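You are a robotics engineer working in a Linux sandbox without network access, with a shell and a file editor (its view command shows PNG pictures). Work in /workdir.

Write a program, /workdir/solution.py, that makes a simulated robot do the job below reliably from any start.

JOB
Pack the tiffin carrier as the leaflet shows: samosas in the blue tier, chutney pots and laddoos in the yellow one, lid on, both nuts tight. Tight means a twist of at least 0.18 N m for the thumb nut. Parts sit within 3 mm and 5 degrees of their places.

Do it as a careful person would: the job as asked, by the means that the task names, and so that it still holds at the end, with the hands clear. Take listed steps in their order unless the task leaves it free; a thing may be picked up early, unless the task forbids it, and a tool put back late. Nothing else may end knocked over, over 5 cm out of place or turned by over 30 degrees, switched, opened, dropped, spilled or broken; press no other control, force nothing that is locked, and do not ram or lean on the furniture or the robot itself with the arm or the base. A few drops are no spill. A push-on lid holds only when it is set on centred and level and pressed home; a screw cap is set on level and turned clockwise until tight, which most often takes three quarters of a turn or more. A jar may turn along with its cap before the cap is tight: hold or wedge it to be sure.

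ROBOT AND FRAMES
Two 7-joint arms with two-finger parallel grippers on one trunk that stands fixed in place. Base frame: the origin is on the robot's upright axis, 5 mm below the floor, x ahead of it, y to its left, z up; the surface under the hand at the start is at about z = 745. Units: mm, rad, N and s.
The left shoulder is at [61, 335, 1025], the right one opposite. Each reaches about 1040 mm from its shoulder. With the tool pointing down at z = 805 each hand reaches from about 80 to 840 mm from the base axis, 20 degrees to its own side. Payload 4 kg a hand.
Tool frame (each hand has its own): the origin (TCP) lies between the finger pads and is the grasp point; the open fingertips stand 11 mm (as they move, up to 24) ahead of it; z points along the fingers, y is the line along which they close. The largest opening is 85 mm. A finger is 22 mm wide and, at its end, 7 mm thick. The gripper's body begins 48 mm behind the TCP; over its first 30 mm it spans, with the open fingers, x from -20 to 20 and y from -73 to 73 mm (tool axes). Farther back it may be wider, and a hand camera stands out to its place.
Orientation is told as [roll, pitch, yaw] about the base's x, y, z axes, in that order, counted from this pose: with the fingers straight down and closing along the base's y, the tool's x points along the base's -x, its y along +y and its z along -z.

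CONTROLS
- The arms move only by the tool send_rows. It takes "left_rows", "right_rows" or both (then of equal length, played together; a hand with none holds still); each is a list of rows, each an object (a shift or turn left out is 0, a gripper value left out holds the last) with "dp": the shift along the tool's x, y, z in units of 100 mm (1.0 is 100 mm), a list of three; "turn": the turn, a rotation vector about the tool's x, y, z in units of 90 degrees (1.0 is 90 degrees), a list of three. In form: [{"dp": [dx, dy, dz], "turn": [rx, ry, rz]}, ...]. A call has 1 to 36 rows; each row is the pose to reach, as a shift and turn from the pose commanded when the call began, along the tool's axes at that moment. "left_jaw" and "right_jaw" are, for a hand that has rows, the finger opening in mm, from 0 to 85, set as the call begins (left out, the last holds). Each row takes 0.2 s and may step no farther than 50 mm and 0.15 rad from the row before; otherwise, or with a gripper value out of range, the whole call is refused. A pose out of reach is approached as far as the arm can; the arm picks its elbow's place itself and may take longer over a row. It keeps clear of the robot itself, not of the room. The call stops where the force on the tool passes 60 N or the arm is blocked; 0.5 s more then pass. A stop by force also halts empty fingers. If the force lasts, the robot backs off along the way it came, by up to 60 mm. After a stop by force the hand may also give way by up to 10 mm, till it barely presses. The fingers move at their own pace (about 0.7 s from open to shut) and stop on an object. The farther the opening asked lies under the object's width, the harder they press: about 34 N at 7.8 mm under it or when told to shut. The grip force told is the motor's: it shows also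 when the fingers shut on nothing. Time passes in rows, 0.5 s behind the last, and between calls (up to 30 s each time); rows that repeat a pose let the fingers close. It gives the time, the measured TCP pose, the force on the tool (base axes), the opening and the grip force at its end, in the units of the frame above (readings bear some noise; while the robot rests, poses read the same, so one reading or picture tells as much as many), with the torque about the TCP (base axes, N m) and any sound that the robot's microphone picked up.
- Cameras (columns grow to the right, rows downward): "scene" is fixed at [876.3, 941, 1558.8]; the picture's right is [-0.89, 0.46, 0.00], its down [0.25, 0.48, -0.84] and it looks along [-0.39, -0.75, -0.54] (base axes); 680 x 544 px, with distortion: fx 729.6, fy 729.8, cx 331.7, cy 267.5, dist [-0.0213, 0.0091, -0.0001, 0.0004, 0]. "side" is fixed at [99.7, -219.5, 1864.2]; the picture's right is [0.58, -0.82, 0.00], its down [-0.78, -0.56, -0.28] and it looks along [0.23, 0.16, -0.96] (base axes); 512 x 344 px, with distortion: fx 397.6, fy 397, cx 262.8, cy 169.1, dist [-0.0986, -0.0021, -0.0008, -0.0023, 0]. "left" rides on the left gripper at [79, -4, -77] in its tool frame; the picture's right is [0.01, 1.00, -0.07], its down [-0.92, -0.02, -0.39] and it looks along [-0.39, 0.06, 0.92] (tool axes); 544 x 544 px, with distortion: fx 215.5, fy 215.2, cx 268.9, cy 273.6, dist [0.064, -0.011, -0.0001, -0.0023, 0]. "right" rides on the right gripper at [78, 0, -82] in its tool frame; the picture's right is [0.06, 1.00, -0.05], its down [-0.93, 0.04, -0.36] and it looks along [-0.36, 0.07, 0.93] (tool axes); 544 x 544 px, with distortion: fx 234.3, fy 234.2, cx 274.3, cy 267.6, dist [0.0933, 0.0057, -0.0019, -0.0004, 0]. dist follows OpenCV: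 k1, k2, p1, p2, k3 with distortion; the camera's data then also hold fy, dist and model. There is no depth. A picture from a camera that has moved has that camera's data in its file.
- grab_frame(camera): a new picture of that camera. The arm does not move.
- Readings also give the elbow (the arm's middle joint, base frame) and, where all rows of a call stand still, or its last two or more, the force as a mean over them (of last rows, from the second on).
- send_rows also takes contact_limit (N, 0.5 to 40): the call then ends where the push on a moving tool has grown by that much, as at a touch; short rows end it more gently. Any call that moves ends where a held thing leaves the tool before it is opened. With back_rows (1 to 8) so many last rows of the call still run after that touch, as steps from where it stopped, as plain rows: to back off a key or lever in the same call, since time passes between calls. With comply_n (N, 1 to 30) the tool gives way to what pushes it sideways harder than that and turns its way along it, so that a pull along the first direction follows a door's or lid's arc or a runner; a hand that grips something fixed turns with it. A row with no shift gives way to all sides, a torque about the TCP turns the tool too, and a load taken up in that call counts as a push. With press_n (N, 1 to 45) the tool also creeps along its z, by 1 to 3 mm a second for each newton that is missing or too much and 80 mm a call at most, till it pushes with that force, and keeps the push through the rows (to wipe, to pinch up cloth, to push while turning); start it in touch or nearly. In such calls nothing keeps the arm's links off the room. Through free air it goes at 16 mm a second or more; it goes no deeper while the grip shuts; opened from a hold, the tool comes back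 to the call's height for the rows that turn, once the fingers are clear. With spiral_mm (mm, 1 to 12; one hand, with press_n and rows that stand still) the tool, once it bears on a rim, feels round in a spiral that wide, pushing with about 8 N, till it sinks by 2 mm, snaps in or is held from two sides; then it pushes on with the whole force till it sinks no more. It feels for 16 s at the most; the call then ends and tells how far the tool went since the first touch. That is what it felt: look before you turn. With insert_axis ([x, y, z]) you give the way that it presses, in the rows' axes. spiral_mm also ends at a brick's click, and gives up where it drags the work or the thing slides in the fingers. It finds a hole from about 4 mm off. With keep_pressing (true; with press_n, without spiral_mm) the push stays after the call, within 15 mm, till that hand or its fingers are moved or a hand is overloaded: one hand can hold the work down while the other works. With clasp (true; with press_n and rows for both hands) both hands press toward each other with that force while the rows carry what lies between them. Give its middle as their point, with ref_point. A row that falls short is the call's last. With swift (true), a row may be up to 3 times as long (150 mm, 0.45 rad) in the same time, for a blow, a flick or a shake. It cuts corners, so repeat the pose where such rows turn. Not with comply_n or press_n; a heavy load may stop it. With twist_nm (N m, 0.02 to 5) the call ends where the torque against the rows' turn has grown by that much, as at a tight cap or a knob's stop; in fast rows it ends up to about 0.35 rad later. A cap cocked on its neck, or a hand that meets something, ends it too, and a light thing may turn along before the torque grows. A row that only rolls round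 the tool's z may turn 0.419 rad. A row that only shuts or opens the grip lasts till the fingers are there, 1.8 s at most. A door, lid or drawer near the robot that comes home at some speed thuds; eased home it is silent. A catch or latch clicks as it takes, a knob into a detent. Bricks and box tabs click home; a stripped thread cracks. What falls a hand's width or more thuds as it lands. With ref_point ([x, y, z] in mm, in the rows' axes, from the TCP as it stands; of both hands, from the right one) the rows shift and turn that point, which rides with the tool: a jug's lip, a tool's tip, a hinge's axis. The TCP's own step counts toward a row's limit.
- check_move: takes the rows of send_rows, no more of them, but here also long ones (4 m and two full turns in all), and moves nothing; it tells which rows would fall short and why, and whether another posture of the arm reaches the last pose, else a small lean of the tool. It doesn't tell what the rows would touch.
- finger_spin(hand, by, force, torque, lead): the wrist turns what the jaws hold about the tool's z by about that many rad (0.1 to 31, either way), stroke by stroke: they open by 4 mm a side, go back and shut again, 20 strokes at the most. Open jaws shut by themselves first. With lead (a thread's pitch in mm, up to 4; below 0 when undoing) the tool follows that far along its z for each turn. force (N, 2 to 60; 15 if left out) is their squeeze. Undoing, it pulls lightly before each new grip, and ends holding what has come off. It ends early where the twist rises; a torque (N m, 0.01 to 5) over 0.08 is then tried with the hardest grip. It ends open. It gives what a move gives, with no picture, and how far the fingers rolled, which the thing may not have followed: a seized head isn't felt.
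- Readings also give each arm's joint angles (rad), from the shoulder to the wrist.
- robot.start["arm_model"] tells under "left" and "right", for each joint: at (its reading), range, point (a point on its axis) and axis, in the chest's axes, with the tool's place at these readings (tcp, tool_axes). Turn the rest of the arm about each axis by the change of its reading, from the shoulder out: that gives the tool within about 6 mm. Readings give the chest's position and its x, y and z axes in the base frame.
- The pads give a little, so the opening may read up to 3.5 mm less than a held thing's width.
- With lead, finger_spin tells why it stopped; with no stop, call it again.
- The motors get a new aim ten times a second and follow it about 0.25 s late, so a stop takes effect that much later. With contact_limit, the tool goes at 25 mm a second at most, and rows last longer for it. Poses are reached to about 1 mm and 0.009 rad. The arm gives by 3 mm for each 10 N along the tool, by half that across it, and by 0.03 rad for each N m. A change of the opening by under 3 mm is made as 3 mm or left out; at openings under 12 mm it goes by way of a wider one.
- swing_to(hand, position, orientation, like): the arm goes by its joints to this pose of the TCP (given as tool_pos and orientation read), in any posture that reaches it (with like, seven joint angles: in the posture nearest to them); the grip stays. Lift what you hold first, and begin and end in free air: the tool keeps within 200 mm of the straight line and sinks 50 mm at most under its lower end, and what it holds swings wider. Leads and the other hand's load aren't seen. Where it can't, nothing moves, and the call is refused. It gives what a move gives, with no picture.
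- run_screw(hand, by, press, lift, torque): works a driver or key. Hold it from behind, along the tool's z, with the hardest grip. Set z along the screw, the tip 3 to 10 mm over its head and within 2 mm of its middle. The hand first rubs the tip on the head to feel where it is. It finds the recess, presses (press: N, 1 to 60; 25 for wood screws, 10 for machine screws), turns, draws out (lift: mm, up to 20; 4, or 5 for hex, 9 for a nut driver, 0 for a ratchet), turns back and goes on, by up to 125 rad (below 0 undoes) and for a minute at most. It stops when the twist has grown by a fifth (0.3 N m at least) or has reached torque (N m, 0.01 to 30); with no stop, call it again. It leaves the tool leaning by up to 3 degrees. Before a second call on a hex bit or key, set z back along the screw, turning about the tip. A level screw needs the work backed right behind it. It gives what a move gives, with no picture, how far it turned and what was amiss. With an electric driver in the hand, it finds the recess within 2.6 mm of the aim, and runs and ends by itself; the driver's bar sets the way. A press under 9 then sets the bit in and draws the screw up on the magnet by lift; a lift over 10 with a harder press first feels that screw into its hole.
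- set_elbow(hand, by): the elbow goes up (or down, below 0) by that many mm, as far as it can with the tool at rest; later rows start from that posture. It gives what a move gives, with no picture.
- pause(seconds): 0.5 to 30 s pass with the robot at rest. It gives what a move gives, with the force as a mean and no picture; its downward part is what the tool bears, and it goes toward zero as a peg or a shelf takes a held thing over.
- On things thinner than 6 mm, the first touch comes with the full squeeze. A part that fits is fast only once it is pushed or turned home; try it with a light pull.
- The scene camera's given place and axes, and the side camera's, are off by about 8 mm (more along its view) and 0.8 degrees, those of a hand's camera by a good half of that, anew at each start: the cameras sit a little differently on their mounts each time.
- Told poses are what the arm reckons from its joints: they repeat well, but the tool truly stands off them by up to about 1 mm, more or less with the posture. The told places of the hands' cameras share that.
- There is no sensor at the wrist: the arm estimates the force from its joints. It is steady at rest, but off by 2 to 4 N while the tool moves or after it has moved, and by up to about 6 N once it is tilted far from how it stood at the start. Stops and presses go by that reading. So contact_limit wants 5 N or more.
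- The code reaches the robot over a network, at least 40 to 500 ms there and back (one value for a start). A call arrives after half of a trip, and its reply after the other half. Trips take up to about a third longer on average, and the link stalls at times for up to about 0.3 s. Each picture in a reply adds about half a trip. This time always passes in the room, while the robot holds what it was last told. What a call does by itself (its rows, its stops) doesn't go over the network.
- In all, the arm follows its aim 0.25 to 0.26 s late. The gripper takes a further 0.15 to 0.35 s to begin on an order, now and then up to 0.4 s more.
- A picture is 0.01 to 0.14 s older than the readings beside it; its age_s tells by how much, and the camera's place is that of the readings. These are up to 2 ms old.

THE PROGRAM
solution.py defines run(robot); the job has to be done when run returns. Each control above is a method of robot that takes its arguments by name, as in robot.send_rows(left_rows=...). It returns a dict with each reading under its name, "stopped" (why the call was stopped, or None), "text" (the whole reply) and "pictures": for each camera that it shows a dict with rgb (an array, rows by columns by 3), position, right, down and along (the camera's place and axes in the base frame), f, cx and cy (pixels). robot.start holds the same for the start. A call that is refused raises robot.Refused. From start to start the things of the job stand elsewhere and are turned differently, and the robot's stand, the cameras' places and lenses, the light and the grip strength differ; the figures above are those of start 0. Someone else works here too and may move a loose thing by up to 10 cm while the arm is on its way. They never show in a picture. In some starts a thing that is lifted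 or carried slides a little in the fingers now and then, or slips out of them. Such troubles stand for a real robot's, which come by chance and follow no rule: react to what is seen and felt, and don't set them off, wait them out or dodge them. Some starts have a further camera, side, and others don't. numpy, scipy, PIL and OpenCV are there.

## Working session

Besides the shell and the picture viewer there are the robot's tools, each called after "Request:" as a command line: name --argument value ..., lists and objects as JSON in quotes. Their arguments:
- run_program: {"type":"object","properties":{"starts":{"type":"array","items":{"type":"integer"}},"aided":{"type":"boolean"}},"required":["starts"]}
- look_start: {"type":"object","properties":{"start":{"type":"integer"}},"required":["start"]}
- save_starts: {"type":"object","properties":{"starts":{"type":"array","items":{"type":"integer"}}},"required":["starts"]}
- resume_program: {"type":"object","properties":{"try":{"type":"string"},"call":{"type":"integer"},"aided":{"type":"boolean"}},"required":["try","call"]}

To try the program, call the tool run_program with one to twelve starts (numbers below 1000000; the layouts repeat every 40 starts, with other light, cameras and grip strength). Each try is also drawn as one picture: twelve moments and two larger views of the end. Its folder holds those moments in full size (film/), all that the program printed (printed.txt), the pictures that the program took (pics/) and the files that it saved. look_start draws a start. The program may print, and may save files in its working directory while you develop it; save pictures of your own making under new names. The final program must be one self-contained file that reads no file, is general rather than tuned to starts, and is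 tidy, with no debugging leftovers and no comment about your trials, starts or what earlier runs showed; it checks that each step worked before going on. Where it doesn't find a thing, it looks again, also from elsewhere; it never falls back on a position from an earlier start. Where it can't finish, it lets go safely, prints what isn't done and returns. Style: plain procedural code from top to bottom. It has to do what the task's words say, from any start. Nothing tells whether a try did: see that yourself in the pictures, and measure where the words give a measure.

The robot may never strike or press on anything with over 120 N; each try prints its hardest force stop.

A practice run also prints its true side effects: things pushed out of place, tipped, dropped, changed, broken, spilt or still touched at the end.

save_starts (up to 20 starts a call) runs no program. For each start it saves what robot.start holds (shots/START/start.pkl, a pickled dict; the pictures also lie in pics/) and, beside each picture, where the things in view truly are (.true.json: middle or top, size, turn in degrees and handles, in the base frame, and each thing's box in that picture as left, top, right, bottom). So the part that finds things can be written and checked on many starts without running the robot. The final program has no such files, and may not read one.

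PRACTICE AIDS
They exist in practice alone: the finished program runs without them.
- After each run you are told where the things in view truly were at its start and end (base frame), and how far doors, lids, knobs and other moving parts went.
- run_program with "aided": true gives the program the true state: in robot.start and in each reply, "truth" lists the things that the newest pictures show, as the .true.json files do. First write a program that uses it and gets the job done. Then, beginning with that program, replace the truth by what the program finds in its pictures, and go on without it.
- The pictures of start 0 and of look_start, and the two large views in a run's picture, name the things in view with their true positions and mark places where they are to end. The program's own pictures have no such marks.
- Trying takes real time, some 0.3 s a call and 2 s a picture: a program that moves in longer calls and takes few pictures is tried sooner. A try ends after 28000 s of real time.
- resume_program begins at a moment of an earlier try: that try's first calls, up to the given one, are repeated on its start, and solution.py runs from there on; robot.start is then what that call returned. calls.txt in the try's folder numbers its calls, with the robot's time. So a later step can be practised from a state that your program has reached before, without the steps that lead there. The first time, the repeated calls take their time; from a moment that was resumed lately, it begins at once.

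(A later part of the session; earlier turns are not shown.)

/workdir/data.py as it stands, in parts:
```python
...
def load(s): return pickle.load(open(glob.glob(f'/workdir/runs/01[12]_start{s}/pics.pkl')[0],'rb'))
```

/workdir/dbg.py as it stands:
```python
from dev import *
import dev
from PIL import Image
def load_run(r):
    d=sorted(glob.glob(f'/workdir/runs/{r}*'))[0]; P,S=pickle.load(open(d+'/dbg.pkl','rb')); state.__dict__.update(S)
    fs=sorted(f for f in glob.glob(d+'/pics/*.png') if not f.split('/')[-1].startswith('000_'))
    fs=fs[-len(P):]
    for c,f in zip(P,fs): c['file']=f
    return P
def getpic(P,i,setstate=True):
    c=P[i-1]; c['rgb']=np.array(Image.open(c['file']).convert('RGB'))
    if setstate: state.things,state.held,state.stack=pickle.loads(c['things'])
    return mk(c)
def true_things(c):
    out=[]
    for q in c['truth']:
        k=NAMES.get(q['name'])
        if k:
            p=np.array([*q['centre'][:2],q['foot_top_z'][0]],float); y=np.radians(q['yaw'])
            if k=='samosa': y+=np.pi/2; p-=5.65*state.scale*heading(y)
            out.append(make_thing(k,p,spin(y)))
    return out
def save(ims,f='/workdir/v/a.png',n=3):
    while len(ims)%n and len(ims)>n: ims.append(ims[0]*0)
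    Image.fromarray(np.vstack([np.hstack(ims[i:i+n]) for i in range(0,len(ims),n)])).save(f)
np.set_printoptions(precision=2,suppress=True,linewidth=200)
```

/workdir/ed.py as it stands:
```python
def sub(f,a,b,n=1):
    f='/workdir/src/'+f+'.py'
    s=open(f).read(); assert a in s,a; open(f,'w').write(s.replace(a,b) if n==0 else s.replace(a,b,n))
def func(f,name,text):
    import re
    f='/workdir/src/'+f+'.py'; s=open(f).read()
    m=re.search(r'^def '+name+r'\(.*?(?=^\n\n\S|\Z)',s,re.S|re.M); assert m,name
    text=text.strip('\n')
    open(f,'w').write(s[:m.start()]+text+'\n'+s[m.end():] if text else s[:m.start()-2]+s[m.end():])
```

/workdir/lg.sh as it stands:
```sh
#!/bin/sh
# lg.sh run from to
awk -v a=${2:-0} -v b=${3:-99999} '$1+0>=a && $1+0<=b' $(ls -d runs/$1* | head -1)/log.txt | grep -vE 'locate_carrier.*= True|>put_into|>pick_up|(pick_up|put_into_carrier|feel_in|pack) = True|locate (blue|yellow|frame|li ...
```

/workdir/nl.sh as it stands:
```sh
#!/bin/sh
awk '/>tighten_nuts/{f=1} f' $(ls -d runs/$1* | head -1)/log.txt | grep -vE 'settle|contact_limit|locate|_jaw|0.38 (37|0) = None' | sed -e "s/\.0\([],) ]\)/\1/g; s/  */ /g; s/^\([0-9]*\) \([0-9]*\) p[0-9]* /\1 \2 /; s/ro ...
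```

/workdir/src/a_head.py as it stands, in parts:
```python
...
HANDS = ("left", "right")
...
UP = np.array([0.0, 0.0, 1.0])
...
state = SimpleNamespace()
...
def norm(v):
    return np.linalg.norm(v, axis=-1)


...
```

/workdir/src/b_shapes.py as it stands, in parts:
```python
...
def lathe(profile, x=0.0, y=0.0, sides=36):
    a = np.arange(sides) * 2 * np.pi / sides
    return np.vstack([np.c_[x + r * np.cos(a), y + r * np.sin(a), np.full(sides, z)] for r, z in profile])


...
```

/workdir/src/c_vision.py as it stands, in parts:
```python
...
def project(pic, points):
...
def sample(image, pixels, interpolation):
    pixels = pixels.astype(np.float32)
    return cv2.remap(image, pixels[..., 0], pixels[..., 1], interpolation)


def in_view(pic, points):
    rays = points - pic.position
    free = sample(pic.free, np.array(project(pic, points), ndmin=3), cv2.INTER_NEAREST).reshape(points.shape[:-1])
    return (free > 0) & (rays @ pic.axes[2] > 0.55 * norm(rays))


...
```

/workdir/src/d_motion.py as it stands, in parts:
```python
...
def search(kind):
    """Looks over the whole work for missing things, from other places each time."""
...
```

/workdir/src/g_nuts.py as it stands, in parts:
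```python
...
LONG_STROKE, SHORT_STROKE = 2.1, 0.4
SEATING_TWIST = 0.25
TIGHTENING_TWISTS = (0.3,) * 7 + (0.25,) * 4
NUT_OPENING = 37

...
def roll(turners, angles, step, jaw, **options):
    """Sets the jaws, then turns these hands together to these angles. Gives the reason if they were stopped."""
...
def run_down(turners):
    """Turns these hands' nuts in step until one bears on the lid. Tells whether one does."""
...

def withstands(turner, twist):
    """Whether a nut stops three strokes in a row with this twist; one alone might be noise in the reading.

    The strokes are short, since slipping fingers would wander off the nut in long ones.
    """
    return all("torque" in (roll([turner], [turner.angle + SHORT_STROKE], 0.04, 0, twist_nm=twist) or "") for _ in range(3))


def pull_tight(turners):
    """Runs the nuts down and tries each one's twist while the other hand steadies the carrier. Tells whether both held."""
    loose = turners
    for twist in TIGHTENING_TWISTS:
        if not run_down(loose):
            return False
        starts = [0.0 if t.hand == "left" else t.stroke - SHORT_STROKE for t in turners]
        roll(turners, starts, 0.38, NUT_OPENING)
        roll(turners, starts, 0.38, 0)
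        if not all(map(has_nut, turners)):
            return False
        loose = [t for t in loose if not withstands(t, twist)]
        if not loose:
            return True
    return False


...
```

```bash
cd /workdir && ./nl.sh 033_start12 110 | awk '$1>=596 && $1<=660' | grep -v 'run_down.*True'; for s in 3 12 17; do ./nl.sh 033_start$s 110 | grep '0.22 0 = None' | awk '{print $9,$14}' | tr -d T | python3 -c "
import sys,numpy as np
a=np.array([l.split() for l in sys.stdin if len(l.split())==2],float)[:14]; print(a.mean(0),a.std(0))"; done;  ./nl.sh 033_start17 110 | grep -v '0.22 0 = None' | grep -v 'run_down.*True' | awk '{print $1,$3,$6,$7,$8,$9}' | tr '\n' '|'
```

```text
596 1184  0.04 0 = None l a0.73 T0.64 F5 w26 0.25
597 1186  0.04 0 = TQr r a1.70 T-0.02 F2 w26 0.25
598 1190  0.04 0 = None r a2.10 T0.68 F6 w25 0.25
600 1197  0.22 0 = TQl l a0.03 T-0.47 F8 w26 r a0.05 T-0.64 F7 w25 0.25
603 1204  0.04 0 = TQl l a-0.00 T-0.07 F2 w26 0.25
604 1207  0.04 0 = TQl l a0.07 T0.09 F3 w26 0.25
605 1211  0.04 0 = None l a0.47 T0.77 F6 w26 0.25
606 1213  0.04 0 = TQr r a1.68 T-0.13 F4 w26 0.25
607 1217  0.04 0 = None r a2.08 T0.63 F6 w26 0.25
609 1223  0.22 0 = TQl l a0.03 T-0.51 F6 w26 r a0.04 T-0.38 F4 w26 0.25
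612 1232  0.04 0 = TQl l a0.06 T-0.24 F3 w24 0.25
613 1235  0.04 0 = None l a0.46 T0.18 F3 w20 0.25
614 1237  0.04 0 = TQr r a1.72 T-0.24 F3 w24 0.25
615 1239  0.04 0 = TQr r a1.74 T-0.48 F3 w24 0.25
616 1242  0.04 0 = stopped in row 13 (left hand): the held thing left the tool; the comma r a2.12 T0.04 F3 w0 
618 1251  0.22 0 = None l a2.10 T0.00 F2 w0 r a2.10 T-0.13 F2 w0 0.25
618 1251 run_down [2] = False 
618 1251 pull_tight [2] = False 
631 1276 look gaps[1.8 1.3] TRUE [455, -127] y-101 nuts[(857, 84), (857, 266)] [[803, 844], [844, 884]]
637 1289 reach_for_nut = True 
640 1300 reach_for_nut = True 
642 1304  0.22 0 = TQl l a0.04 T-0.45 F8 w26 r a0.04 T-0.49 F6 w26 0.25
645 1312  0.04 0 = TQl l a-0.00 T-0.24 F3 w26 0.3
646 1314  0.04 0 = TQl l a-0.01 T0.11 F2 w26 0.3
647 1318  0.04 0 = None l a0.39 T1.06 F5 w26 0.3
648 1320  0.04 0 = TQr r a1.69 T-0.01 F3 w26 0.3
649 1324  0.04 0 = None r a2.09 T0.74 F7 w26 0.3
651 1330  0.22 0 = TQr l a0.05 T-0.52 F9 w26 r a0.06 T-0.42 F7 w26 0.25
654 1338  0.04 0 = TQl l a-0.01 T0.21 F1 w26 0.3
655 1342  0.04 0 = None l a0.39 T1.05 F6 w26 0.3
656 1344  0.04 0 = TQr r a1.69 T-0.22 F4 w26 0.3
657 1347  0.04 0 = None r a2.09 T0.45 F6 w26 0.3
659 1353  0.22 0 = TQl l a0.01 T-0.79 F7 w26 r a0.02 T-0.45 F7 w26 0.25
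[ 0.07714286 -0.01785714] [0.05624291 0.06131634]
[ 0.125  -0.0525] [0.09543759 0.07224092]
[0.15785714 0.07142857] [0.05253279 0.06566769]
681 >tighten_nuts    |685 look TRUE [511, -121] y-74|688 reach_for_nut    |693 reach_for_nut    |699 0.22 TQr l a0.35 T0.19|702 0.04 None l a0.40 T0.08|703 0.04 None r a2.10 T0.01|723 0.22 TQl l a1.07 T0.13|726 0.04 None l a0.40 T0.08|727 0.04 None r a2.10 T-0.05|739 0.22 TQl l a0.14 T0.03|742 0.04 TQl l a0.05 T0.31|743 0.04 None l a0.45 T0.59|744 0.04 TQr r a1.71 T-0.02|745 0.04 None r a2.11 T0.72|747 0.22 TQr l a0.04 T-0.42|750 0.04 TQl l a0.11 T0.13|751 0.04 None l a0.51 T0.86|752 0.04 TQr r a1.69 T-0.41|753 0.04 None r a2.09 T0.87|755 0.22 TQr l a0.03 T-0.45|758 0.04 TQl l a-0.02 T0.17|759 0.04 TQl l a-0.02 T0.18|760 0.04 None l a0.38 T0.67|761 0.04 TQr r a1.68 T0.27|762 0.04 None r a2.08 T0.75|764 0.22 TQr l a0.03 T-0.32|767 0.04 TQl l a-0.00 T0.11|768 0.04 None l a0.40 T0.57|769 0.04 TQr r a1.71 T-0.25|770 0.04 TQr r a1.91 T-0.13|771 0.04 None r a2.31 T0.90|773 0.22 TQl l a0.03 T-0.36|776 0.04 TQl l a-0.01 T0.09|777 0.04 TQl l a0.00 T-0.05|778 0.04 TQl l a0.25 T-0.41|779 0.04 TQr r a1.69 T-0.28|780 0.04 None r a2.09 T0.41|782 0.22 TQr r a0.03 T-0.59|785 0.04 TQr r a1.68 T0.02|786 0.04 None r a2.08 T0.62|788 0.22 TQr r a0.03 T-0.37|791 0.04 TQr r a1.69 T-0.13|792 0.04 TQr r a1.70 T0.05|793 0.04 TQr r a1.84 T-0.06|793 pull_tight True   |802 look TRUE [512, -122] y-74|802 tighten_nuts    |
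```

```bash
cd /workdir && python3 - <<'E'
from ed import *
f='g_nuts'
sub(f,"""SEATING_TWIST = 0.25
TIGHTENING_TWISTS = (0.3,) * 7 + (0.25,) * 4
""","""SEATING_TWIST = 0.27
TIGHTENING_TWISTS = (0.3,) * 10 + (0.26,) * 6
""")
func(f,'withstands','''def withstanding(turners, hands, twist):
    """Those of these hands whose nuts, gripped afresh, stop a stroke with this twist.

    The stroke is short, since slipping fingers would wander off the nut in a long one, and all jaws close along the
    lid's rim, so that the carrier can't swing out of them.
    """
    starts = [0.0 if t.hand == "left" else t.stroke - SHORT_STROKE for t in turners]
    roll(turners, starts, 0.38, NUT_OPENING)
    roll(turners, starts, 0.38, 0)
    return {t.hand for t in turners if t.hand in hands and all(map(has_nut, turners))
            and "torque" in (roll([t], [t.angle + SHORT_STROKE], 0.04, 0, twist_nm=twist) or "")}
''')
func(f,'pull_tight','''def pull_tight(turners):
    """Runs the nuts down till each withstands three twists in a row, as one may be noise. Tells whether both did."""
    loose = set(HANDS)
    for twist in TIGHTENING_TWISTS:
        if not run_down([t for t in turners if t.hand in loose]):
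            return False
        firm = loose
        for _ in range(3):
            firm = firm and withstanding(turners, firm, twist)
        loose = loose - firm
        if not loose or not all(map(has_nut, turners)):
            break
    return not loose
''')
E
cat > dl.sh <<'E'
#!/bin/sh
./lg.sh $1 ${2:-0} ${3:-9999} 400 | grep -vE 'settle|fit_in_hand|close_gently|_jaw|contact_limit.*[0-9] *$|look_round|>set_down|>feel_in|>nudge|>push|put_into_carrier|P E.*True|^[a-z]' | sed -e "s/^\([0-9]*\) [0-9]* /\1 /; s/{'contact_limit': \([0-9]*\)}/lim\1/; s/; the commanded.*//; s/\([0-9][0-9]*\)\.[0-9]\?\([] ]\)/\1\2/g" | awk '{k=$1 $3 $NF; if(k!=p || $3!="locate") print; p=k}' | cut -c1-${4:-140}
E
chmod +x dl.sh; ./dl.sh 033_start1 120 | head -75
```

```text
123 p41 locate samosa[474 -129 755] y118 t0 s0.96 E[0 0 -0 0 0 ] [2] = True 
149 p45 DROP samosa high [27 -31 173]
157 p46 . r lim5 [610.2, -63.2, 807] F [0.7, 0.1, 1] T 0.11 w 45 0 STOP 8 (right hand): contact
163 p48 locate samosa[620 -59 767] y-160 t0 s0.47 E[-14 27 -11 -50 108 ] [2] = False 
163 p48 inspect right = True [-3 2 0]- REL aim[4 -0 -10] fall[-0 0 10]
163 p48 plan_nudge samosa[620 -59 767] y-160 t0 s0.47 E[-14 27 -11 -50 108 ] = 
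169 p51 locate samosa[620 -59 767] y-160 t0 s0.47 E[-14 27 -11 -50 108 ] [2] = False 
169 p51 inspect right = True [-3 2 0]-
169 p51 nudge = False 
169 p51 plan_nudge samosa[620 -59 767] y-160 t0 s0.47 E[-14 27 -11 -50 108 ] = 
175 p54 locate samosa[620 -59 767] y-160 t0 s0.47 E[-14 27 -11 -50 108 ] [2] = False 
175 p54 inspect right = True [-3 2 -0]-
175 p54 nudge = False 
175 p54 plan_nudge samosa[620 -59 767] y-160 t0 s0.47 E[-14 27 -11 -50 108 ] = 
181 p57 locate samosa[620 -59 767] y-160 t0 s0.47 E[-14 27 -11 -50 108 ] [2] = False 
181 p57 inspect right = True [-3 2 -0]-
181 p57 nudge = False 
181 p57 plan samosa[460 81 756] y89 t0 s0.93 E[-0 0 0 0 0 ] [3] = way(left c61 samosa lean0.00 to blue[617 -1 768]) 
186 p59 locate samosa[460 81 755] y89 t0 s0.94 E[-0 0 -0 0 0 ] [2] = True 
212 p63 DROP samosa high [24 35 171]
222 p67 locate samosa[623 -15 771] y35 t27 s0.92 E[-9 -6 1 55 153 ] [3] = True 
222 p67 plan_nudge samosa[620 -59 767] y-160 t0 s0.47 E[-14 27 -11 -50 108 ] = 
228 p70 locate samosa[620 -59 767] y-160 t0 s0.47 E[-14 27 -11 -50 108 ] [2] = False 
228 p70 locate samosa[622 -15 771] y34 t28 s0.90 E[-9 -7 2 54 153 ] [2] = True 
228 p70 inspect left = True [-3 2 -0]- [-6 -12 2]-
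228 p70 nudge = False 
228 p70 plan_nudge samosa[620 -59 767] y-160 t0 s0.47 E[-14 27 -11 -50 108 ] = 
235 p73 locate samosa[620 -59 767] y-160 t0 s0.47 E[-14 27 -11 -50 108 ] [2] = False 
235 p73 locate samosa[622 -14 770] y34 t27 s0.91 E[-9 -6 0 54 153 ] [2] = True 
235 p73 inspect right = True [-3 2 -0]- [-6 -12 2 ]-
235 p73 nudge = False 
235 p73 plan_nudge samosa[620 -59 767] y-160 t0 s0.47 E[-14 27 -11 -50 108 ] = 
241 p76 locate samosa[620 -59 767] y-160 t0 s0.47 E[-14 27 -11 -50 108 ] [2] = False 
241 p76 locate samosa[622 -14 769] y34 t26 s0.93 E[-9 -6 -0 54 153 ] [2] = True 
241 p76 inspect right = True [-3 3 -0 ]- [-6 -12 1]-
241 p76 nudge = False 
241 p76 plan samosa[492 158 754] y69 t0 s0.95 E[0 0 -1 -0 0 ] [2] = way(left c66 samosa lean0.00 to blue[555 -5 767]) 
246 p78 locate samosa[492 157 755] y69 t0 s0.91 E[-0 0 -0 -0 0 ] [2] = True 
272 p82 locate samosa[491 162 755] y67 t0 s0.92 E[-0 0 -0 0 0 ] [3] = True 
272 p82 pick_up = False 
272 p82 plan samosa[465 -210 755] y68 t0 s0.95 E[-0 0 -0 -0 0 ] [2] = way(right c83 samosa lean0.00 to blue[555 -5 767]) 
277 p84 locate samosa[465 -210 755] y68 t0 s0.97 E[-0 0 -0 -0 0 ] [2] = True 
305 p89 DROP samosa low [-29 33 64]
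315 p91 locate samosa[620 -59 767] y-160 t0 s0.47 E[-13 26 -11 -50 108 ] [2] = False 
315 p91 locate samosa[555 -1 767] y21 t0 s0.91 E[0 0 -1 -0 0 ] [2] = True 
315 p91 inspect right = True [-2 2 -0]- [1 -2 -0]- [-6 -12 1]- REL aim[-0 -0 -6] fall[-2 1 7]
315 p91 plan_nudge samosa[555 -1 767] y21 t0 s0.91 E[0 0 -1 -0 0 ] = 
359 p94 locate samosa[620 -59 767] y-160 t0 s0.47 E[-13 26 -11 -50 108 ] [2] = False 
359 p94 locate samosa[554 -4 766] y18 t0 s0.90 E[-0 1 -1 -0 0 ] [2] = True 
359 p94 inspect right = True [-2 2 -0]- [0 -0 -1 ]P [-6 -12 1]-
359 p94 nudge = True 
359 p94 plan samosa[622 -13 769] y34 t26 s0.94 E[-9 -6 -0 54 153 ] [8] = None 
359 p94 plan_push samosa[622 -13 769] y34 t26 s0.94 E[-9 -6 -0 54 153 ] = 
368 p96 locate samosa[620 -59 767] y-160 t0 s0.47 E[-13 26 -11 -50 108 ] [2] = False 
368 p96 locate samosa[615 -9 768] y25 t16 s0.93 E[-10 -4 -0 58 162 ] [2] = True 
368 p96 inspect right = True [-3 2 -0]- [0 -0 -1 ]P [-7 -3 0]-
368 p96 push = False 
368 p96 plan samosa[615 -9 768] y25 t16 s0.93 E[-10 -4 -0 58 162 ] [8] = None 
368 p96 plan_push samosa[615 -9 768] y25 t16 s0.93 E[-10 -4 -0 58 162 ] = 
377 p98 locate samosa[620 -59 767] y-160 t0 s0.47 E[-13 26 -11 -50 108 ] [2] = False 
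377 p98 locate samosa[614 0 766] y28 t0 s0.87 E[-10 -5 -0 -59 171 ] [2] = True 
377 p98 inspect right = True [-2 2 -0]- [0 -0 -0]P [-1 3 -1]-
377 p98 push = False 
377 p98 plan_nudge samosa[620 -59 767] y-160 t0 s0.47 E[-13 26 -11 -50 108 ] = 
383 p101 locate samosa[620 -59 767] y-160 t0 s0.47 E[-13 26 -11 -50 108 ] [2] = False 
383 p101 locate samosa[614 -0 766] y27 t9 s0.93 E[-10 -5 -0 59 171 ] [2] = True 
383 p101 inspect right = True [-2 2 -0 ]- [0 -0 -0]P [-1 2 -0]-
383 p101 nudge = False 
383 p101 plan_nudge samosa[620 -59 767] y-160 t0 s0.47 E[-13 26 -11 -50 108 ] = 
389 p104 locate samosa[620 -59 767] y-160 t0 s0.47 E[-13 26 -11 -50 108 ] [2] = False 
389 p104 locate samosa[614 -1 766 ] y27 t9 s0.95 E[-10 -5 -1 59 171 ] [2] = True 
389 p104 inspect right = True [-3 2 0]- [0 -0 -1]P [-1 2 -1]-
389 p104 nudge = False 
389 p104 plan samosa[614 -1 766 ] y27 t9 s0.95 E[-10 -5 -1 59 171 ] [8] = None 
389 p104 plan_push samosa[614 -1 766 ] y27 t9 s0.95 E[-10 -5 -1 59 171 ] = 
```

```bash
cd /workdir && ./dl.sh 033_start7 100 | grep -vE 'inspect|plan_' | awk '{k=$4 $5 $6 $NF; if(!(k in s) || $3!="locate") print; s[k]=1}' | head -36; echo; ./dl.sh 033_start8 100 330 | grep -vE 'inspect|plan_' | head -32; grep -A3 DROP runs/033_start1/log.txt | grep fit_in | cut -c1-150
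```

```text
100 p35 locate samosa[504 -90 755 ] y12 t0 s0.93 E[-0 0 0 0 0 ] [2] = True 
154 p38 locate samosa[505 -90 755] y6 t0 s0.94 E[-0 -0 0 0 0 ] [2] = True 
154 p38 nudge = True 
154 p38 plan samosa[395 53 743] y51 t0 s0.95 E[-0 -0 0 -0 0 ] [3] = way(right c44 samosa lean0.00 to blue[485 -34 755]) 
158 p40 locate samosa[395 53 743] y52 t0 s0.96 E[-0 0 0 0 0 ] [2] = True 
174 p44 DROP samosa high [-16 41 170]
184 p48 locate samosa[486 -35 743] y-86 t0 s0.00 E[-19 55 -11 27 0 ] [3] = False 
184 p48 locate samosa[567 -26 758] y74 t34 s0.88 E[-8 6 -3 55 143 ] [3] = True 
184 p48 plan samosa[567 -26 758] y74 t34 s0.88 E[-8 6 -3 55 143 ] [8] = None 
193 p50 locate samosa[558 -15 754] y102 t8 s0.86 E[-11 2 0 -59 171 ] [2] = True 
193 p50 push = False 
193 p50 plan samosa[558 -15 754] y102 t8 s0.86 E[-11 2 0 -59 171 ] [8] = None 
203 p52 locate samosa[555 -13 754] y104 t9 s0.94 E[-11 3 -0 -59 171 ] [2] = True 
203 p52 push = False 
203 p52 plan samosa[555 -13 754] y104 t9 s0.94 E[-11 3 -0 -59 171 ] [8] = None 
212 p54 locate samosa[552 -11 753] y105 t10 s0.93 E[-11 2 -1 -59 171 ] [2] = True 
212 p54 push = False 
212 p54 plan samosa[330 -98 743] y21 t0 s0.93 E[0 -0 1 0 0 ] [2] = way(left c66 samosa lean0.00 to blue[485 -34 755]) 
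216 p56 locate samosa[330 -98 743] y21 t0 s0.96 E[-0 -0 0 0 0 ] [2] = True 
237 p60 DROP samosa high [-16 42 169 ]
247 p64 locate samosa[485 -34 743] y34 t0 s0.05 E[-20 55 -11 28 0 ] [3] = False 
247 p64 forget samosa[485 -34 838] y34 t0 s0.05 E[-20 55 83 28 0 ] = None 
247 p64 detect_leaning samosa [3] = None samosa[613 -306 800] y126 t20 s0.65 E[106 -212 45 0 0 ]
247 p64 plan samosa[339 -189 743] y19 t0 s0.91 E[0 -0 1 -0 0 ] [2] = way(right c67 samosa lean0.00 to blue[485 -34 755]) 
252 p66 locate samosa[339 -189 743] y19 t0 s0.95 E[-0 -0 0 -0 0 ] [2] = True 
268 p70 DROP samosa high [-16 41 170]
278 p74 locate samosa[484 -18 754] y81 t0 s0.89 E[-0 -0 0 0 0 ] [3] = True 
278 p74 plan samosa[484 -18 754] y81 t0 s0.89 E[-0 -0 0 0 0 ] [8] = None 
287 p76 locate samosa[552 -11 753] y105 t10 s0.93 E[16 -11 -3 -55 130 ] [2] = False 
287 p76 locate samosa[477 -25 754] y84 t0 s0.95 E[-0 -1 -0 -0 0 ] [2] = True 
287 p76 push = False 
287 p76 plan samosa[477 -25 754] y84 t0 s0.95 E[-0 -1 -0 -0 0 ] [8] = None 
287 p76 plan samosa[613 -306 800] y126 t20 s0.65 E[106 -210 45 -0 0 ] [8] = way(right c70 samosa lean0.35 to board[431 -215 743]) 
291 p78 locate samosa[613 -306 800] y126 t20 s0.65 E[106 -210 45 -0 0 ] [2] = False 
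297 p81 forget samosa[613 -306 800] y126 t20 s0.65 E[106 -210 45 -0 0 ] = None 
297 p81 pick_up = False 

120 p40 DROP pot high [-27 32 165]
132 p43 locate pot[421 -61 792] y-2 t17 s0.75 E[0 -1 -1 0 170 ] [2] = True 
132 p43 plan pot[421 -61 792] y-2 t17 s0.75 E[0 -1 -1 0 170 ] [8] = None 
132 p43 plan pot[421 -61 792] y-2 t17 s0.75 E[0 -1 -1 0 170 ] [8] = None 
132 p43 plan pot[421 -61 792] y-2 t17 s0.75 E[0 -1 -1 0 170 ] [8] = None 
132 p43 plan pot[307 189 738] y0 t0 s0.68 E[0 -0 0 0 0 ] [1] = way(left c33 pot lean0.00 to yellow[473 -125 789]) 
136 p45 locate pot[307 189 738] y0 t0 s0.82 E[0 -0 0 0 0 ] [2] = True 
164 p50 DROP pot low [31 -29 107 ]
169 p50 . l lim5 [473.7, -125.2, 840] F [-1.0, -0.4, 0] T 0.09 w 39 0 STOP 5 (left hand): contact
175 p52 locate pot[420 -60 794 ] y-3 t7 s0.76 E[0 -0 -1 0 178 ] [2] = True 
175 p52 plan pot[420 -60 794 ] y-3 t7 s0.76 E[0 -0 -1 0 178 ] [8] = way(left c80 pot lean0.00 to board[422 70 738]) 
179 p54 locate pot[421 -59 793] y-4 t6 s0.76 E[0 -0 -1 0 178 ] [2] = True 
209 p59 locate pot[420 69 735] y131 t0 s0.76 E[0 -0 -3 0 180 ] [2] = True 
209 p59 set_down = True 
209 p59 plan pot[420 69 735] y131 t0 s0.76 E[0 -0 -3 0 180 ] [1] = way(left c15 pot lean0.00 to yellow[419 -59 789]) 
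213 p61 locate pot[418 70 736] y130 t6 s0.72 E[0 -0 -1 0 180 ] [2] = True 
213 p61 pick_up = False 
213 p61 plan pot[418 70 736] y130 t6 s0.72 E[0 -0 -1 0 180 ] [8] = way(left c32 pot lean0.00 to board[390 86 738]) 
217 p63 locate pot[421 68 736] y131 t5 s0.71 E[0 -0 -1 0 180 ] [2] = True 
217 p63 pick_up = False 
217 p63 plan pot[421 68 736] y131 t5 s0.71 E[0 -0 -1 0 180 ] [8] = way(right c39 pot lean0.15 to board[422 70 738]) 
222 p65 locate pot[418 70 736] y130 t7 s0.68 E[0 -0 -2 0 180 ] [2] = True 
222 p65 pick_up = False 
222 p65 forget pot[418 70 736] y130 t7 s0.68 E[0 -0 -2 0 180 ] = None 
222 p65 >search pot
240 p73 search = True 
240 p73 plan pot[420 69 735] y0 t0 s0.79 E[0 -0 -2 0 180 ] [1] = way(right c22 pot lean0.00 to yellow[419 -59 789]) 
244 p75 locate pot[419 71 736] y0 t5 s0.73 E[0 0 -2 0 180 ] [2] = True 
244 p75 pick_up = False 
244 p75 plan pot[419 71 736] y0 t5 s0.73 E[0 0 -2 0 180 ] [8] = way(right c51 pot lean0.30 to board[390 86 738]) 
248 p77 locate pot[420 70 735 ] y-0 t0 s0.62 E[0 0 -3 0 180 ] [2] = True 
248 p77 pick_up = False 
152 249 p46     fit_in_hand right [1] = False samosa[624.7 -61.  793.8] y-161.9 t0.6 s0.47 E[-13.7  17.   14.6  59.1 111. ] in[-0.2 10.8 29.3]
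215 334 p64     fit_in_hand left [1] = True samosa[618.3  -0.6 792.7] y48.4 t0.3 s0.07 E[-13.2   2.6  24.5 -51.6 153. ] in[ 0.6 -6.4 27.8]
505 748 p120     fit_in_hand right [1] = True samosa[559.6 -67.6 793.7] y-11.8 t0.4 s0.00 E[-44.3 -40.7  10.5 -11.8  35. ] in[-0.7  5.7 29.5]
```

```bash
cd /workdir && cat > t2.py <<'E'
import glob,re
n=0;picks=0
for f in sorted(glob.glob('runs/*/log.txt')):
    if int(f[5:8])<19: continue
    L=open(f).read().split('\n'); kind=None; out=[]; drop=False; k=0; left=None;ph=''
    for i,l in enumerate(L):
        m=re.search(r'>pick_up (\w+)',l)
        if m: kind=m.group(1); drop=False; left=None; ph='lift'; t0=None
        if re.search(r'pick_up = True',l): k+=1; t0=int(l.split()[1]); ph='carry'
        if 'DROP' in l: drop=True
        if '>tighten' in l: break
        if '>nudge' in l: ph='nudge'
        if 'held thing left' in l and not drop and ph!='nudge': left=int(l.split()[1]); out.append('%s#%d %s left+%s'%(kind,k,ph,t0 and left-t0))
        if 'look_round' in l and not drop and not left and re.search(r'fit_in_hand|feel_in = F',''.join(L[i-2:i])): out.append('%s#%d %s seen+%s'%(kind,k,ph,t0 and int(L[i-1].split()[1])-t0))
    if k>3: n+=1; picks+=k; print(f[5:-8],k,out)
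print(n,picks)
E
python3 t2.py; python3 - <<'E'
import json,glob
for s in range(20):
    seen={}
    for f in glob.glob(f'/workdir/shots/{s}/pics/*.true.json'):
        j=json.load(open(f)); j=j if isinstance(j,list) else [v for v in j.values() if isinstance(v,list)][0]
        for q in j:
            if q.get('tilt',0)>12 and 'leaflet' not in q['name']: seen[(q['name'],q['tilt'])]=1
    if seen: print(s,list(seen),end='; ')
E
```

```text
019_start1 19 []
019_start7 13 []
019_start9 16 []
024_start10 22 []
024_start13 5 []
024_start2 6 []
024_start5 6 []
024_start8 5 []
028_start10 18 []
028_start12 14 []
028_start13 4 []
028_start17 19 []
028_start2 11 []
028_start3 15 []
028_start42 15 []
028_start6 16 []
031_start1 8 ['samosa#5 carry left+0', 'samosa#7 carry seen+8']
031_start12 14 []
031_start13 14 []
031_start17 19 []
031_start2 18 ['yellow#6 lift left+None', 'lid#14 carry left+0']
031_start3 8 ['yellow#8 carry left+6']
033_start1 8 ['samosa#5 lift seen+None']
033_start11 7 []
033_start12 14 []
033_start17 19 []
033_start3 15 []
033_start4 13 []
033_start5 6 []
033_start7 5 []
033_start8 10 []
31 382
2 [('laddoo', 140)]; 3 [('samosa', 30)]; 6 [('chutney pot', 15), ('laddoo', 139)]; 10 [('chutney pot', 14)]; 13 [('chutney pot', 13)]; 17 [('chutney pot', 18)]; 
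```

```bash
cd /workdir && ./dl.sh 033_start0 | grep -E 'DROP|inspect_part' ; ./dl.sh 033_start4 110 | grep -vE 'inspect |plan_' | awk '{k=$4 $5 $NF; if(!(k in s) || $3!="locate") print; s[k]=1}' | head -64
```

```text
57 p24 DROP blue low [-2 3 117]
72 p29 inspect_part right blue[512 -121 759] y97 t0 s0.84P E[-0 0 -0 -0 0 ] = None 
91 p35 DROP yellow low [-2 3 116 ]
115 p40 inspect_part right yellow[512 -121 799] y98 t0 s0.80P E[-0 0 -0 -0 0 ] = None 
116 p41 locate yellow[496 -133 745] y117 t0 s0.73 E[147 8 -25 24 20 ] [3] = False 
116 p41 forget yellow[496 -133 840] y117 t0 s0.73 E[147 8 69 24 20 ] = None 
116 p41 detect_leaning yellow [3] = None samosa[305 -250 745] y34 t0 s0.82 E[-0 0 0 0 0 ]
116 p41 >search yellow
134 p49 forget samosa[329 -72 746] y116 t0 s0.93 E[17 -18 1 -11 0 ] = None 
134 p49 forget samosa[316 -163 746] y9 t0 s0.91 E[67 7 2 -29 20 ] = None 
134 p49 search = True 
134 p49 plan yellow[356 -141 773] y93 t19 s0.70 E[0 0 0 0 20 ] [7] = way(right c104 wall lean0.50 to board[497 -366 745]) 
140 p52 locate yellow[356 -141 772] y93 t19 s0.68 E[-0 0 0 0 20 ] [3] = True 
154 p55 locate yellow[496 -365 746] y47 t0 s0.69 E[-0 0 1 -0 0 ] [2] = True 
154 p55 set_down = True 
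154 p55 plan yellow[496 -365 746] y47 t0 s0.69 E[-0 0 1 -0 0 ] [1] = way(right c14 cross lean0.00 to frame[497 -134 795]) 
164 p60 locate yellow[496 -366 746] y47 t0 s0.71 E[-0 0 1 -0 0 ] [3] = True 
170 p60 DROP yellow view [-118 37 176 ]
180 p64 locate yellow[379 -96 745] y117 t0 s0.71 E[22 35 -26 13 21 ] [3] = False 
180 p64 locate yellow[364 -131 774] y103 t21 s0.71 E[-0 0 1 -0 21 ] [3] = True 
180 p64 plan yellow[364 -131 774] y103 t21 s0.71 E[-0 0 1 -0 21 ] [7] = way(right c103 wall lean0.33 to board[497 -366 745]) 
200 p70 locate yellow[496 -364 746 ] y60 t0 s0.78 E[-0 0 1 -0 0 ] [2] = True 
200 p70 set_down = True 
200 p70 plan yellow[496 -364 746 ] y60 t0 s0.78 E[-0 0 1 -0 0 ] [1] = way(right c14 cross lean0.00 to frame[497 -134 795 ]) 
225 p76 . r lim6 [498.4, -134.1, 826] F [-2.5, -0.2, 1] T 0.13 w 25 56 STOP 7 (right hand): contact
231 p78 locate yellow[497 -134 796] y118 t0 s0.78 E[-0 -0 1 0 0 ] [2] = True 
231 p78 inspect_part right yellow[497 -134 796] y118 t0 s0.78P E[-0 -0 1 0 0 ] = None 
231 p78 >pack lid
231 p78 plan lid[548 91 745] y117 t0 s0.89 E[-0 0 -0 0 0 ] [1] = way(right c19 lid lean0.00 to frame[497 -134 837]) 
241 p83 locate lid[548 91 744] y117 t0 s0.86 E[-0 0 -0 0 0 ] [3] = True 
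250 p84 DROP lid low [-2 3 165]
257 p84 . r lim6 [498.0, -134.0, 891] F [-4.0, 1.2, 1] T -0.03 w 13 56 STOP 5 (right hand): contact
264 p84 . r lim6 [497.3, -134.0, 891] F [-0.3, -0.6, 3] T 0.08 w 13 57 STOP 5 (right hand): contact
272 p84 . r lim6 [498.3, -135.4, 891] F [-2.0, 0.8, 2] T -0.03 w 13 57 STOP 6 (right hand): contact
279 p84 . r lim6 [498.5, -133.4, 891] F [-2.6, -1.2, 2] T 0.31 w 13 56 STOP 5 (right hand): contact
288 p84 . r lim6 [497.2, -134.5, 891] F [-2.0, -1.4, 1] T -0.05 w 13 56 STOP 5 (right hand): contact
296 p84 . r lim9 [499.2, -135.7, 891] F [0.2, -1.2, 3] T 0.01 w 13 56 STOP 5 (right hand): contact
297 p84 . r lim6 [499.2, -135.7, 891] F [0.2, -1.2, 3] T -0.01 w 13 56 STOP 5 (right hand): contact
306 p84 . r lim6 [497.3, -132.4, 891] F [-1.1, -0.3, 1] T 0.08 w 13 56 STOP 5 (right hand): contact
313 p84 . r lim6 [497.2, -136.0, 891] F [-3.3, -1.4, 2] T 0.19 w 13 56 STOP 6 (right hand): contact
321 p84 . r lim9 [500.3, -134.6, 890] F [-2.7, -2.5, 3] T -0.08 w 13 56 STOP 5 (right hand): contact
322 p84 . r lim6 [500.4, -134.6, 890] F [-2.7, -2.5, 3] T -0.06 w 13 56 STOP 5 (right hand): contact
331 p84 . r lim6 [495.4, -133.7, 890] F [-4.1, -1.1, 2] T -0.12 w 13 57 STOP 5 (right hand): contact
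338 p84 . r lim5 [498.6, -135.7, 901] F [-1.4, -1.0, 1] T -0.18 w 13 56 STOP 10 (right hand): contact
342 p84 . r lim5 [498.4, -131.8, 901] F [-3.4, 0.1, 2] T 0.06 w 13 56 STOP 10 (right hand): contact
348 p84 . r lim6 [496.3, -136.4, 889] F [-3.8, 0.1, 1] T -0.07 w 13 56 STOP 5 (right hand): contact
357 p84 . r lim6 [499.5, -139.0, 888] F [-0.4, -2.6, 2] T 0.14 w 13 57 STOP 5 (right hand): contact
363 p86 locate lid[499 -138 837 ] y117 t0 s0.86 E[-0 0 -0 -0 0 ] [2] = True 
363 p86 inspect_part right lid[499 -138 837 ] y117 t0 s0.86P E[-0 0 -0 -0 0 ] = None 
363 p86 >pack nut
363 p86 plan nut[509 -27 745] y-0 t0 s0.89 E[-0 -0 -0 0 0 ] [2] = None 
363 p86 plan nut[509 -27 745] y-0 t0 s0.89 E[-0 -0 -0 0 0 ] [8] = way(right c40 nut lean0.20 to board[529 10 745]) 
367 p88 locate nut[510 -27 745] y-0 t0 s0.88 E[0 -0 -0 0 0 ] [2] = True 
372 p88 pick_up = False 
372 p88 plan nut[510 -27 745] y-0 t0 s0.88 E[0 -0 -0 0 0 ] [2] = None 
372 p88 plan nut[510 -27 745] y-0 t0 s0.88 E[0 -0 -0 0 0 ] [8] = way(left c48 nut lean0.20 to board[529 10 745]) 
377 p90 locate nut[573 -15 746] y-0 t0 s0.83 E[0 -0 0 0 0 ] [2] = True 
377 p90 pick_up = False 
377 p90 plan nut[573 -15 746] y-0 t0 s0.83 E[0 -0 0 0 0 ] [2] = way(right c47 nut lean0.00 to frame[542 -219 849]) 
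382 p92 locate nut[572 -15 745] y-0 t0 s0.93 E[-0 -0 -0 0 0 ] [2] = True 
392 p94 DROP nut high [12 -67 175]
401 p97 locate nut[541 -218 745] y0 t0 s0.92 E[53 -18 -97 0 0 ] [3] = False 
401 p97 locate nut[487 -200 843] y0 t0 s0.92 E[-0 -0 0 0 0 ] [3] = True 
401 p97 plan nut[487 -200 843] y0 t0 s0.92 E[-0 -0 0 0 0 ] [2] = way(right c57 nut lean0.00 to frame[458 -58 849]) 
416 p101 DROP nut low [-45 85 147]
420 p101 . r lim5 [457.1, -57.9, 881] F [-1.7, -2.6, 2] T 0.03 w 0 40 STOP 10 (right hand): contact
420 p101 feel_in = False 
427 p104 locate nut[372 -4 745] y0 t0 s0.84 E[-0 -0 0 0 0 ] [3] = True 
```

```bash
cd /workdir && ./dl.sh 033_start5 90 | grep -vE 'inspect |plan_' | awk '{k=$4 $5 $NF; if(!(k in s) || $3!="locate") print; s[k]=1}' | head -30
```

```text
91 p36 locate blue[618 -83 756] y68 t6 s0.78 E[0 0 1 -0 6 ] [3] = True 
105 p39 locate blue[381 -284 749] y122 t0 s0.77 E[0 0 0 0 0 ] [2] = True 
105 p39 set_down = True 
105 p39 plan blue[381 -284 749] y122 t0 s0.77 E[0 0 0 0 0 ] [1] = way(right c11 cross lean0.00 to frame[569 -19 756]) 
115 p44 locate blue[382 -284 748] y122 t0 s0.82 E[1 0 0 0 0 ] [3] = True 
133 p47 locate blue[569 -18 756] y61 t0 s0.76 E[0 0 0 -0 0 ] [2] = True 
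133 p47 inspect_part right blue[569 -18 756] y61 t0 s0.76P E[0 0 0 -0 0 ] = None 
133 p47 >pack yellow
133 p47 plan yellow[569 -321 748] y35 t0 s0.69 E[0 0 0 0 0 ] [1] = way(right c15 cross lean0.00 to frame[569 -19 797]) 
143 p52 locate yellow[569 -321 749 ] y35 t0 s0.74 E[0 0 0 0 0 ] [3] = True 
162 p55 locate yellow[569 -18 797] y61 t0 s0.77 E[0 0 0 0 0 ] [2] = True 
162 p55 inspect_part right yellow[569 -18 797] y61 t0 s0.77P E[0 0 0 0 0 ] = None 
162 p55 >pack lid
162 p55 plan lid[529 145 747] y73 t0 s0.87 E[-0 -0 -0 0 0 ] [1] = way(right c33 lid lean0.00 to frame[569 -18 839 ]) 
172 p60 locate lid[529 146 747] y73 t0 s0.88 E[0 0 0 0 0 ] [3] = True 
178 p60 DROP lid view [101 -55 172 ]
188 p64 locate lid[670 -74 748] y61 t0 s0.88 E[19 46 -38 -22 41 ] [3] = False 
188 p64 forget lid[670 -74 843] y61 t0 s0.88 E[19 46 56 -22 41 ] = None 
188 p64 detect_leaning lid [3] = None pot[353 246 748] y-0 t0 s0.73 E[0 -0 0 0 0 ]
188 p64 >search lid
206 p72 detect_leaning lid [8] = None lid[568 -19 833] y61 t14 s0.64 E[-78 98 46 -22 41 ]
206 p72 search = True 
210 p74 locate lid[568 -19 833] y61 t14 s0.64 E[-78 98 46 -22 41 ] [2] = False 
210 p74 inspect_part right lid[568 -19 833] y61 t14 s0.64 E[-78 98 46 -22 41 ] = None 
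210 p74 plan lid[568 -19 833] y61 t14 s0.64 E[-78 98 46 -22 41 ] [3] = way(right c25 lid lean0.12 to board[465 166 748]) 
216 p77 locate lid[568 -19 834 ] y61 t14 s0.58 E[-77 99 46 -22 41 ] [3] = True 
216 p77 locate yellow[561 -16 800] y61 t0 s0.67P E[-4 1 1 0 14 ] [3] = False 
216 p77 locate_carrier [3] = False frame[561 -16 752] y61 t0 s0.77P E[-8 2 4 0 0 ]
216 p77 locate nut[596 -178 748] y0 t0 s0.62 E[0 -0 -0 0 0 ] [3] = False 
221 p77 pick_up = False 
```

```bash
cd /workdir && ./dl.sh 033_start11 130 330 | grep -vE 'inspect |plan|push =' | awk '{k=$4 $5 $NF; if(!(k in s) || $3!="locate") print; s[k]=1}' | grep -E 'pot|lim' | head -18; cat > t1.py <<'E'
from dbg import *
ims=[]
for r,ii in (('033_start8',(43,45,61)),('033_start11',(80,)),('033_start1',(47,)),('033_start5',(63,))):
  P=load_run(r)
  for i in ii:
    pic=getpic(P,i); ims.append(P[i-1]['rgb'][60:400,100:440])
save(ims)
E
python3 t1.py
```

```text
134 p43 DROP pot view [-45 65 170]
144 p48 locate pot[410 -110 753] y28 t0 s0.00 E[-3 50 -56 0 163 ] [3] = False 
144 p48 locate pot[412 -167 807] y-0 t19 s0.75 E[0 -0 -3 0 163 ] [3] = True 
153 p50 locate pot[411 -170 813] y-1 t25 s0.69 E[-0 -1 -0 0 155 ] [2] = True 
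162 p52 locate pot[403 -168 812] y1 t30 s0.66 E[-1 -1 -3 0 153 ] [2] = True 
165 p52 . r lim5 [398.6, -184.4, 849] F [0.0, 3.2, 1] T 0.11 w 0 32 STOP 4 (right hand): contact
171 p54 locate pot[409 -162 810] y3 t24 s0.62 E[-1 -0 -2 0 160 ] [2] = True 
175 p56 locate pot[386 108 752] y0 t0 s0.79 E[-0 0 -0 0 0 ] [2] = True 
196 p60 DROP pot high [42 -14 169]
204 p61 . r lim5 [502.5, -189.0, 857] F [0.1, 0.0, 1] T 0.14 w 41 0 STOP 4 (right hand): contact
210 p63 locate pot[499 -179 813 ] y-4 t26 s0.68 E[-0 1 -0 0 157 ] [2] = True 
215 p65 locate pot[409 -165 809] y1 t25 s0.61 E[-1 -1 -2 0 164 ] [2] = True 
224 p67 locate pot[497 -183 808] y-4 t20 s0.73 E[0 0 -2 0 163 ] [2] = True 
234 p69 locate pot[496 -183 808] y-4 t20 s0.74 E[0 0 -2 0 163 ] [2] = True 
236 p69 . r lim5 [477.0, -217.7, 848] F [-1.1, 1.2, -0] T 0.02 w 0 32 STOP 19 (right hand): contact
241 p71 locate pot[498 -180 811] y-4 t25 s0.62 E[-0 1 -1 0 159 ] [2] = True 
250 p73 locate pot[504 -174 817] y-5 t35 s0.69 E[-0 1 0 0 146 ] [2] = True 
259 p75 locate pot[503 -178 814] y-3 t29 s0.65 E[0 2 -0 0 152 ] [2] = True 
```

View /workdir/v/a.png

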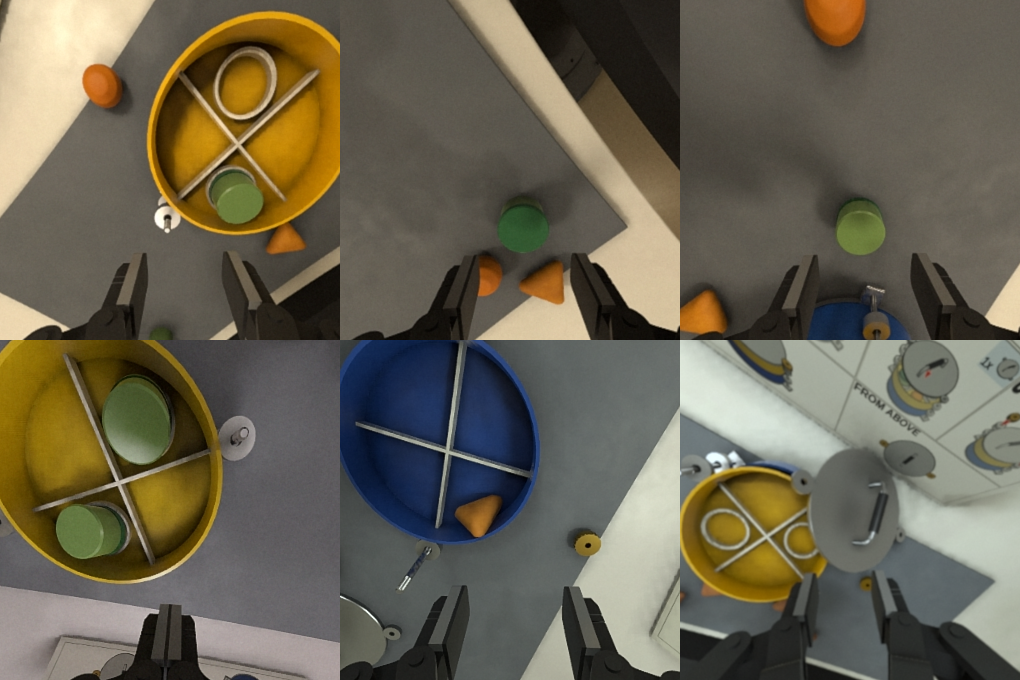

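```bash
cd /workdir && cat > t1.py <<'E'
from dbg import *
for r in ['028_start10','028_start12','028_start17','028_start2','028_start3','028_start42','028_start6','031_start13','033_start4','033_start5','033_start7','033_start8','033_start11','033_start1']:
    P=load_run(r); up=[];dn=[];side=[]
    for i in range(1,len(P)+1,1 if r[-1] in '81' else 3):
        c=P[i-1]; qs=[q for q in c['truth'] if q['name']=='chutney pot' and norm(np.array(q['centre'][:2])-c['position'][:2])<130]
        if not qs: continue
        pic=getpic(P,i)
        if len(state.stack)>3 or state.held is not None: continue
        for q in qs:
            p=np.array(q['centre'])+15*UP+lathe([(7,0)],sides=8)
            if not in_view(pic,p).all(): continue
            v=sample(pic.image,project(pic,p)[None],cv2.INTER_LINEAR)[0]; x=np.median(v[:,0]/(v[:,1]+1))
            (up if q['tilt']<30 else dn).append(x)
    print(r,len(up),np.percentile(up,[0,50,90,100]) if up else '',np.percentile(dn,[0,50,100]) if dn else '')
E
python3 t1.py
```

```text
028_start10 9 [0.43 0.51 0.59 0.59] 
028_start12 12 [0.49 0.56 0.7  0.75] 
028_start17 11 [0.4  0.46 0.61 0.64] 
028_start2 7 [0.43 0.45 0.59 0.68] 
028_start3 15 [0.39 0.52 0.87 0.98] 
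028_start42 14 [0.4  0.51 0.85 0.98] 
028_start6 15 [0.39 0.56 0.83 0.98] 
031_start13 17 [0.48 1.01 1.35 1.39] 
033_start4 3 [0.5  0.59 0.66 0.68] 
033_start5 6 [0.52 0.61 0.67 0.67] 
033_start7 4 [0.4  0.43 0.46 0.47] 
033_start8 20 [0.47 0.57 0.7  0.78] [0.77 0.82 0.93]
033_start11 16 [0.43 0.49 0.55 0.73] [0.76 0.78 0.86]
033_start1 29 [0.45 0.53 0.68 0.71] 
```

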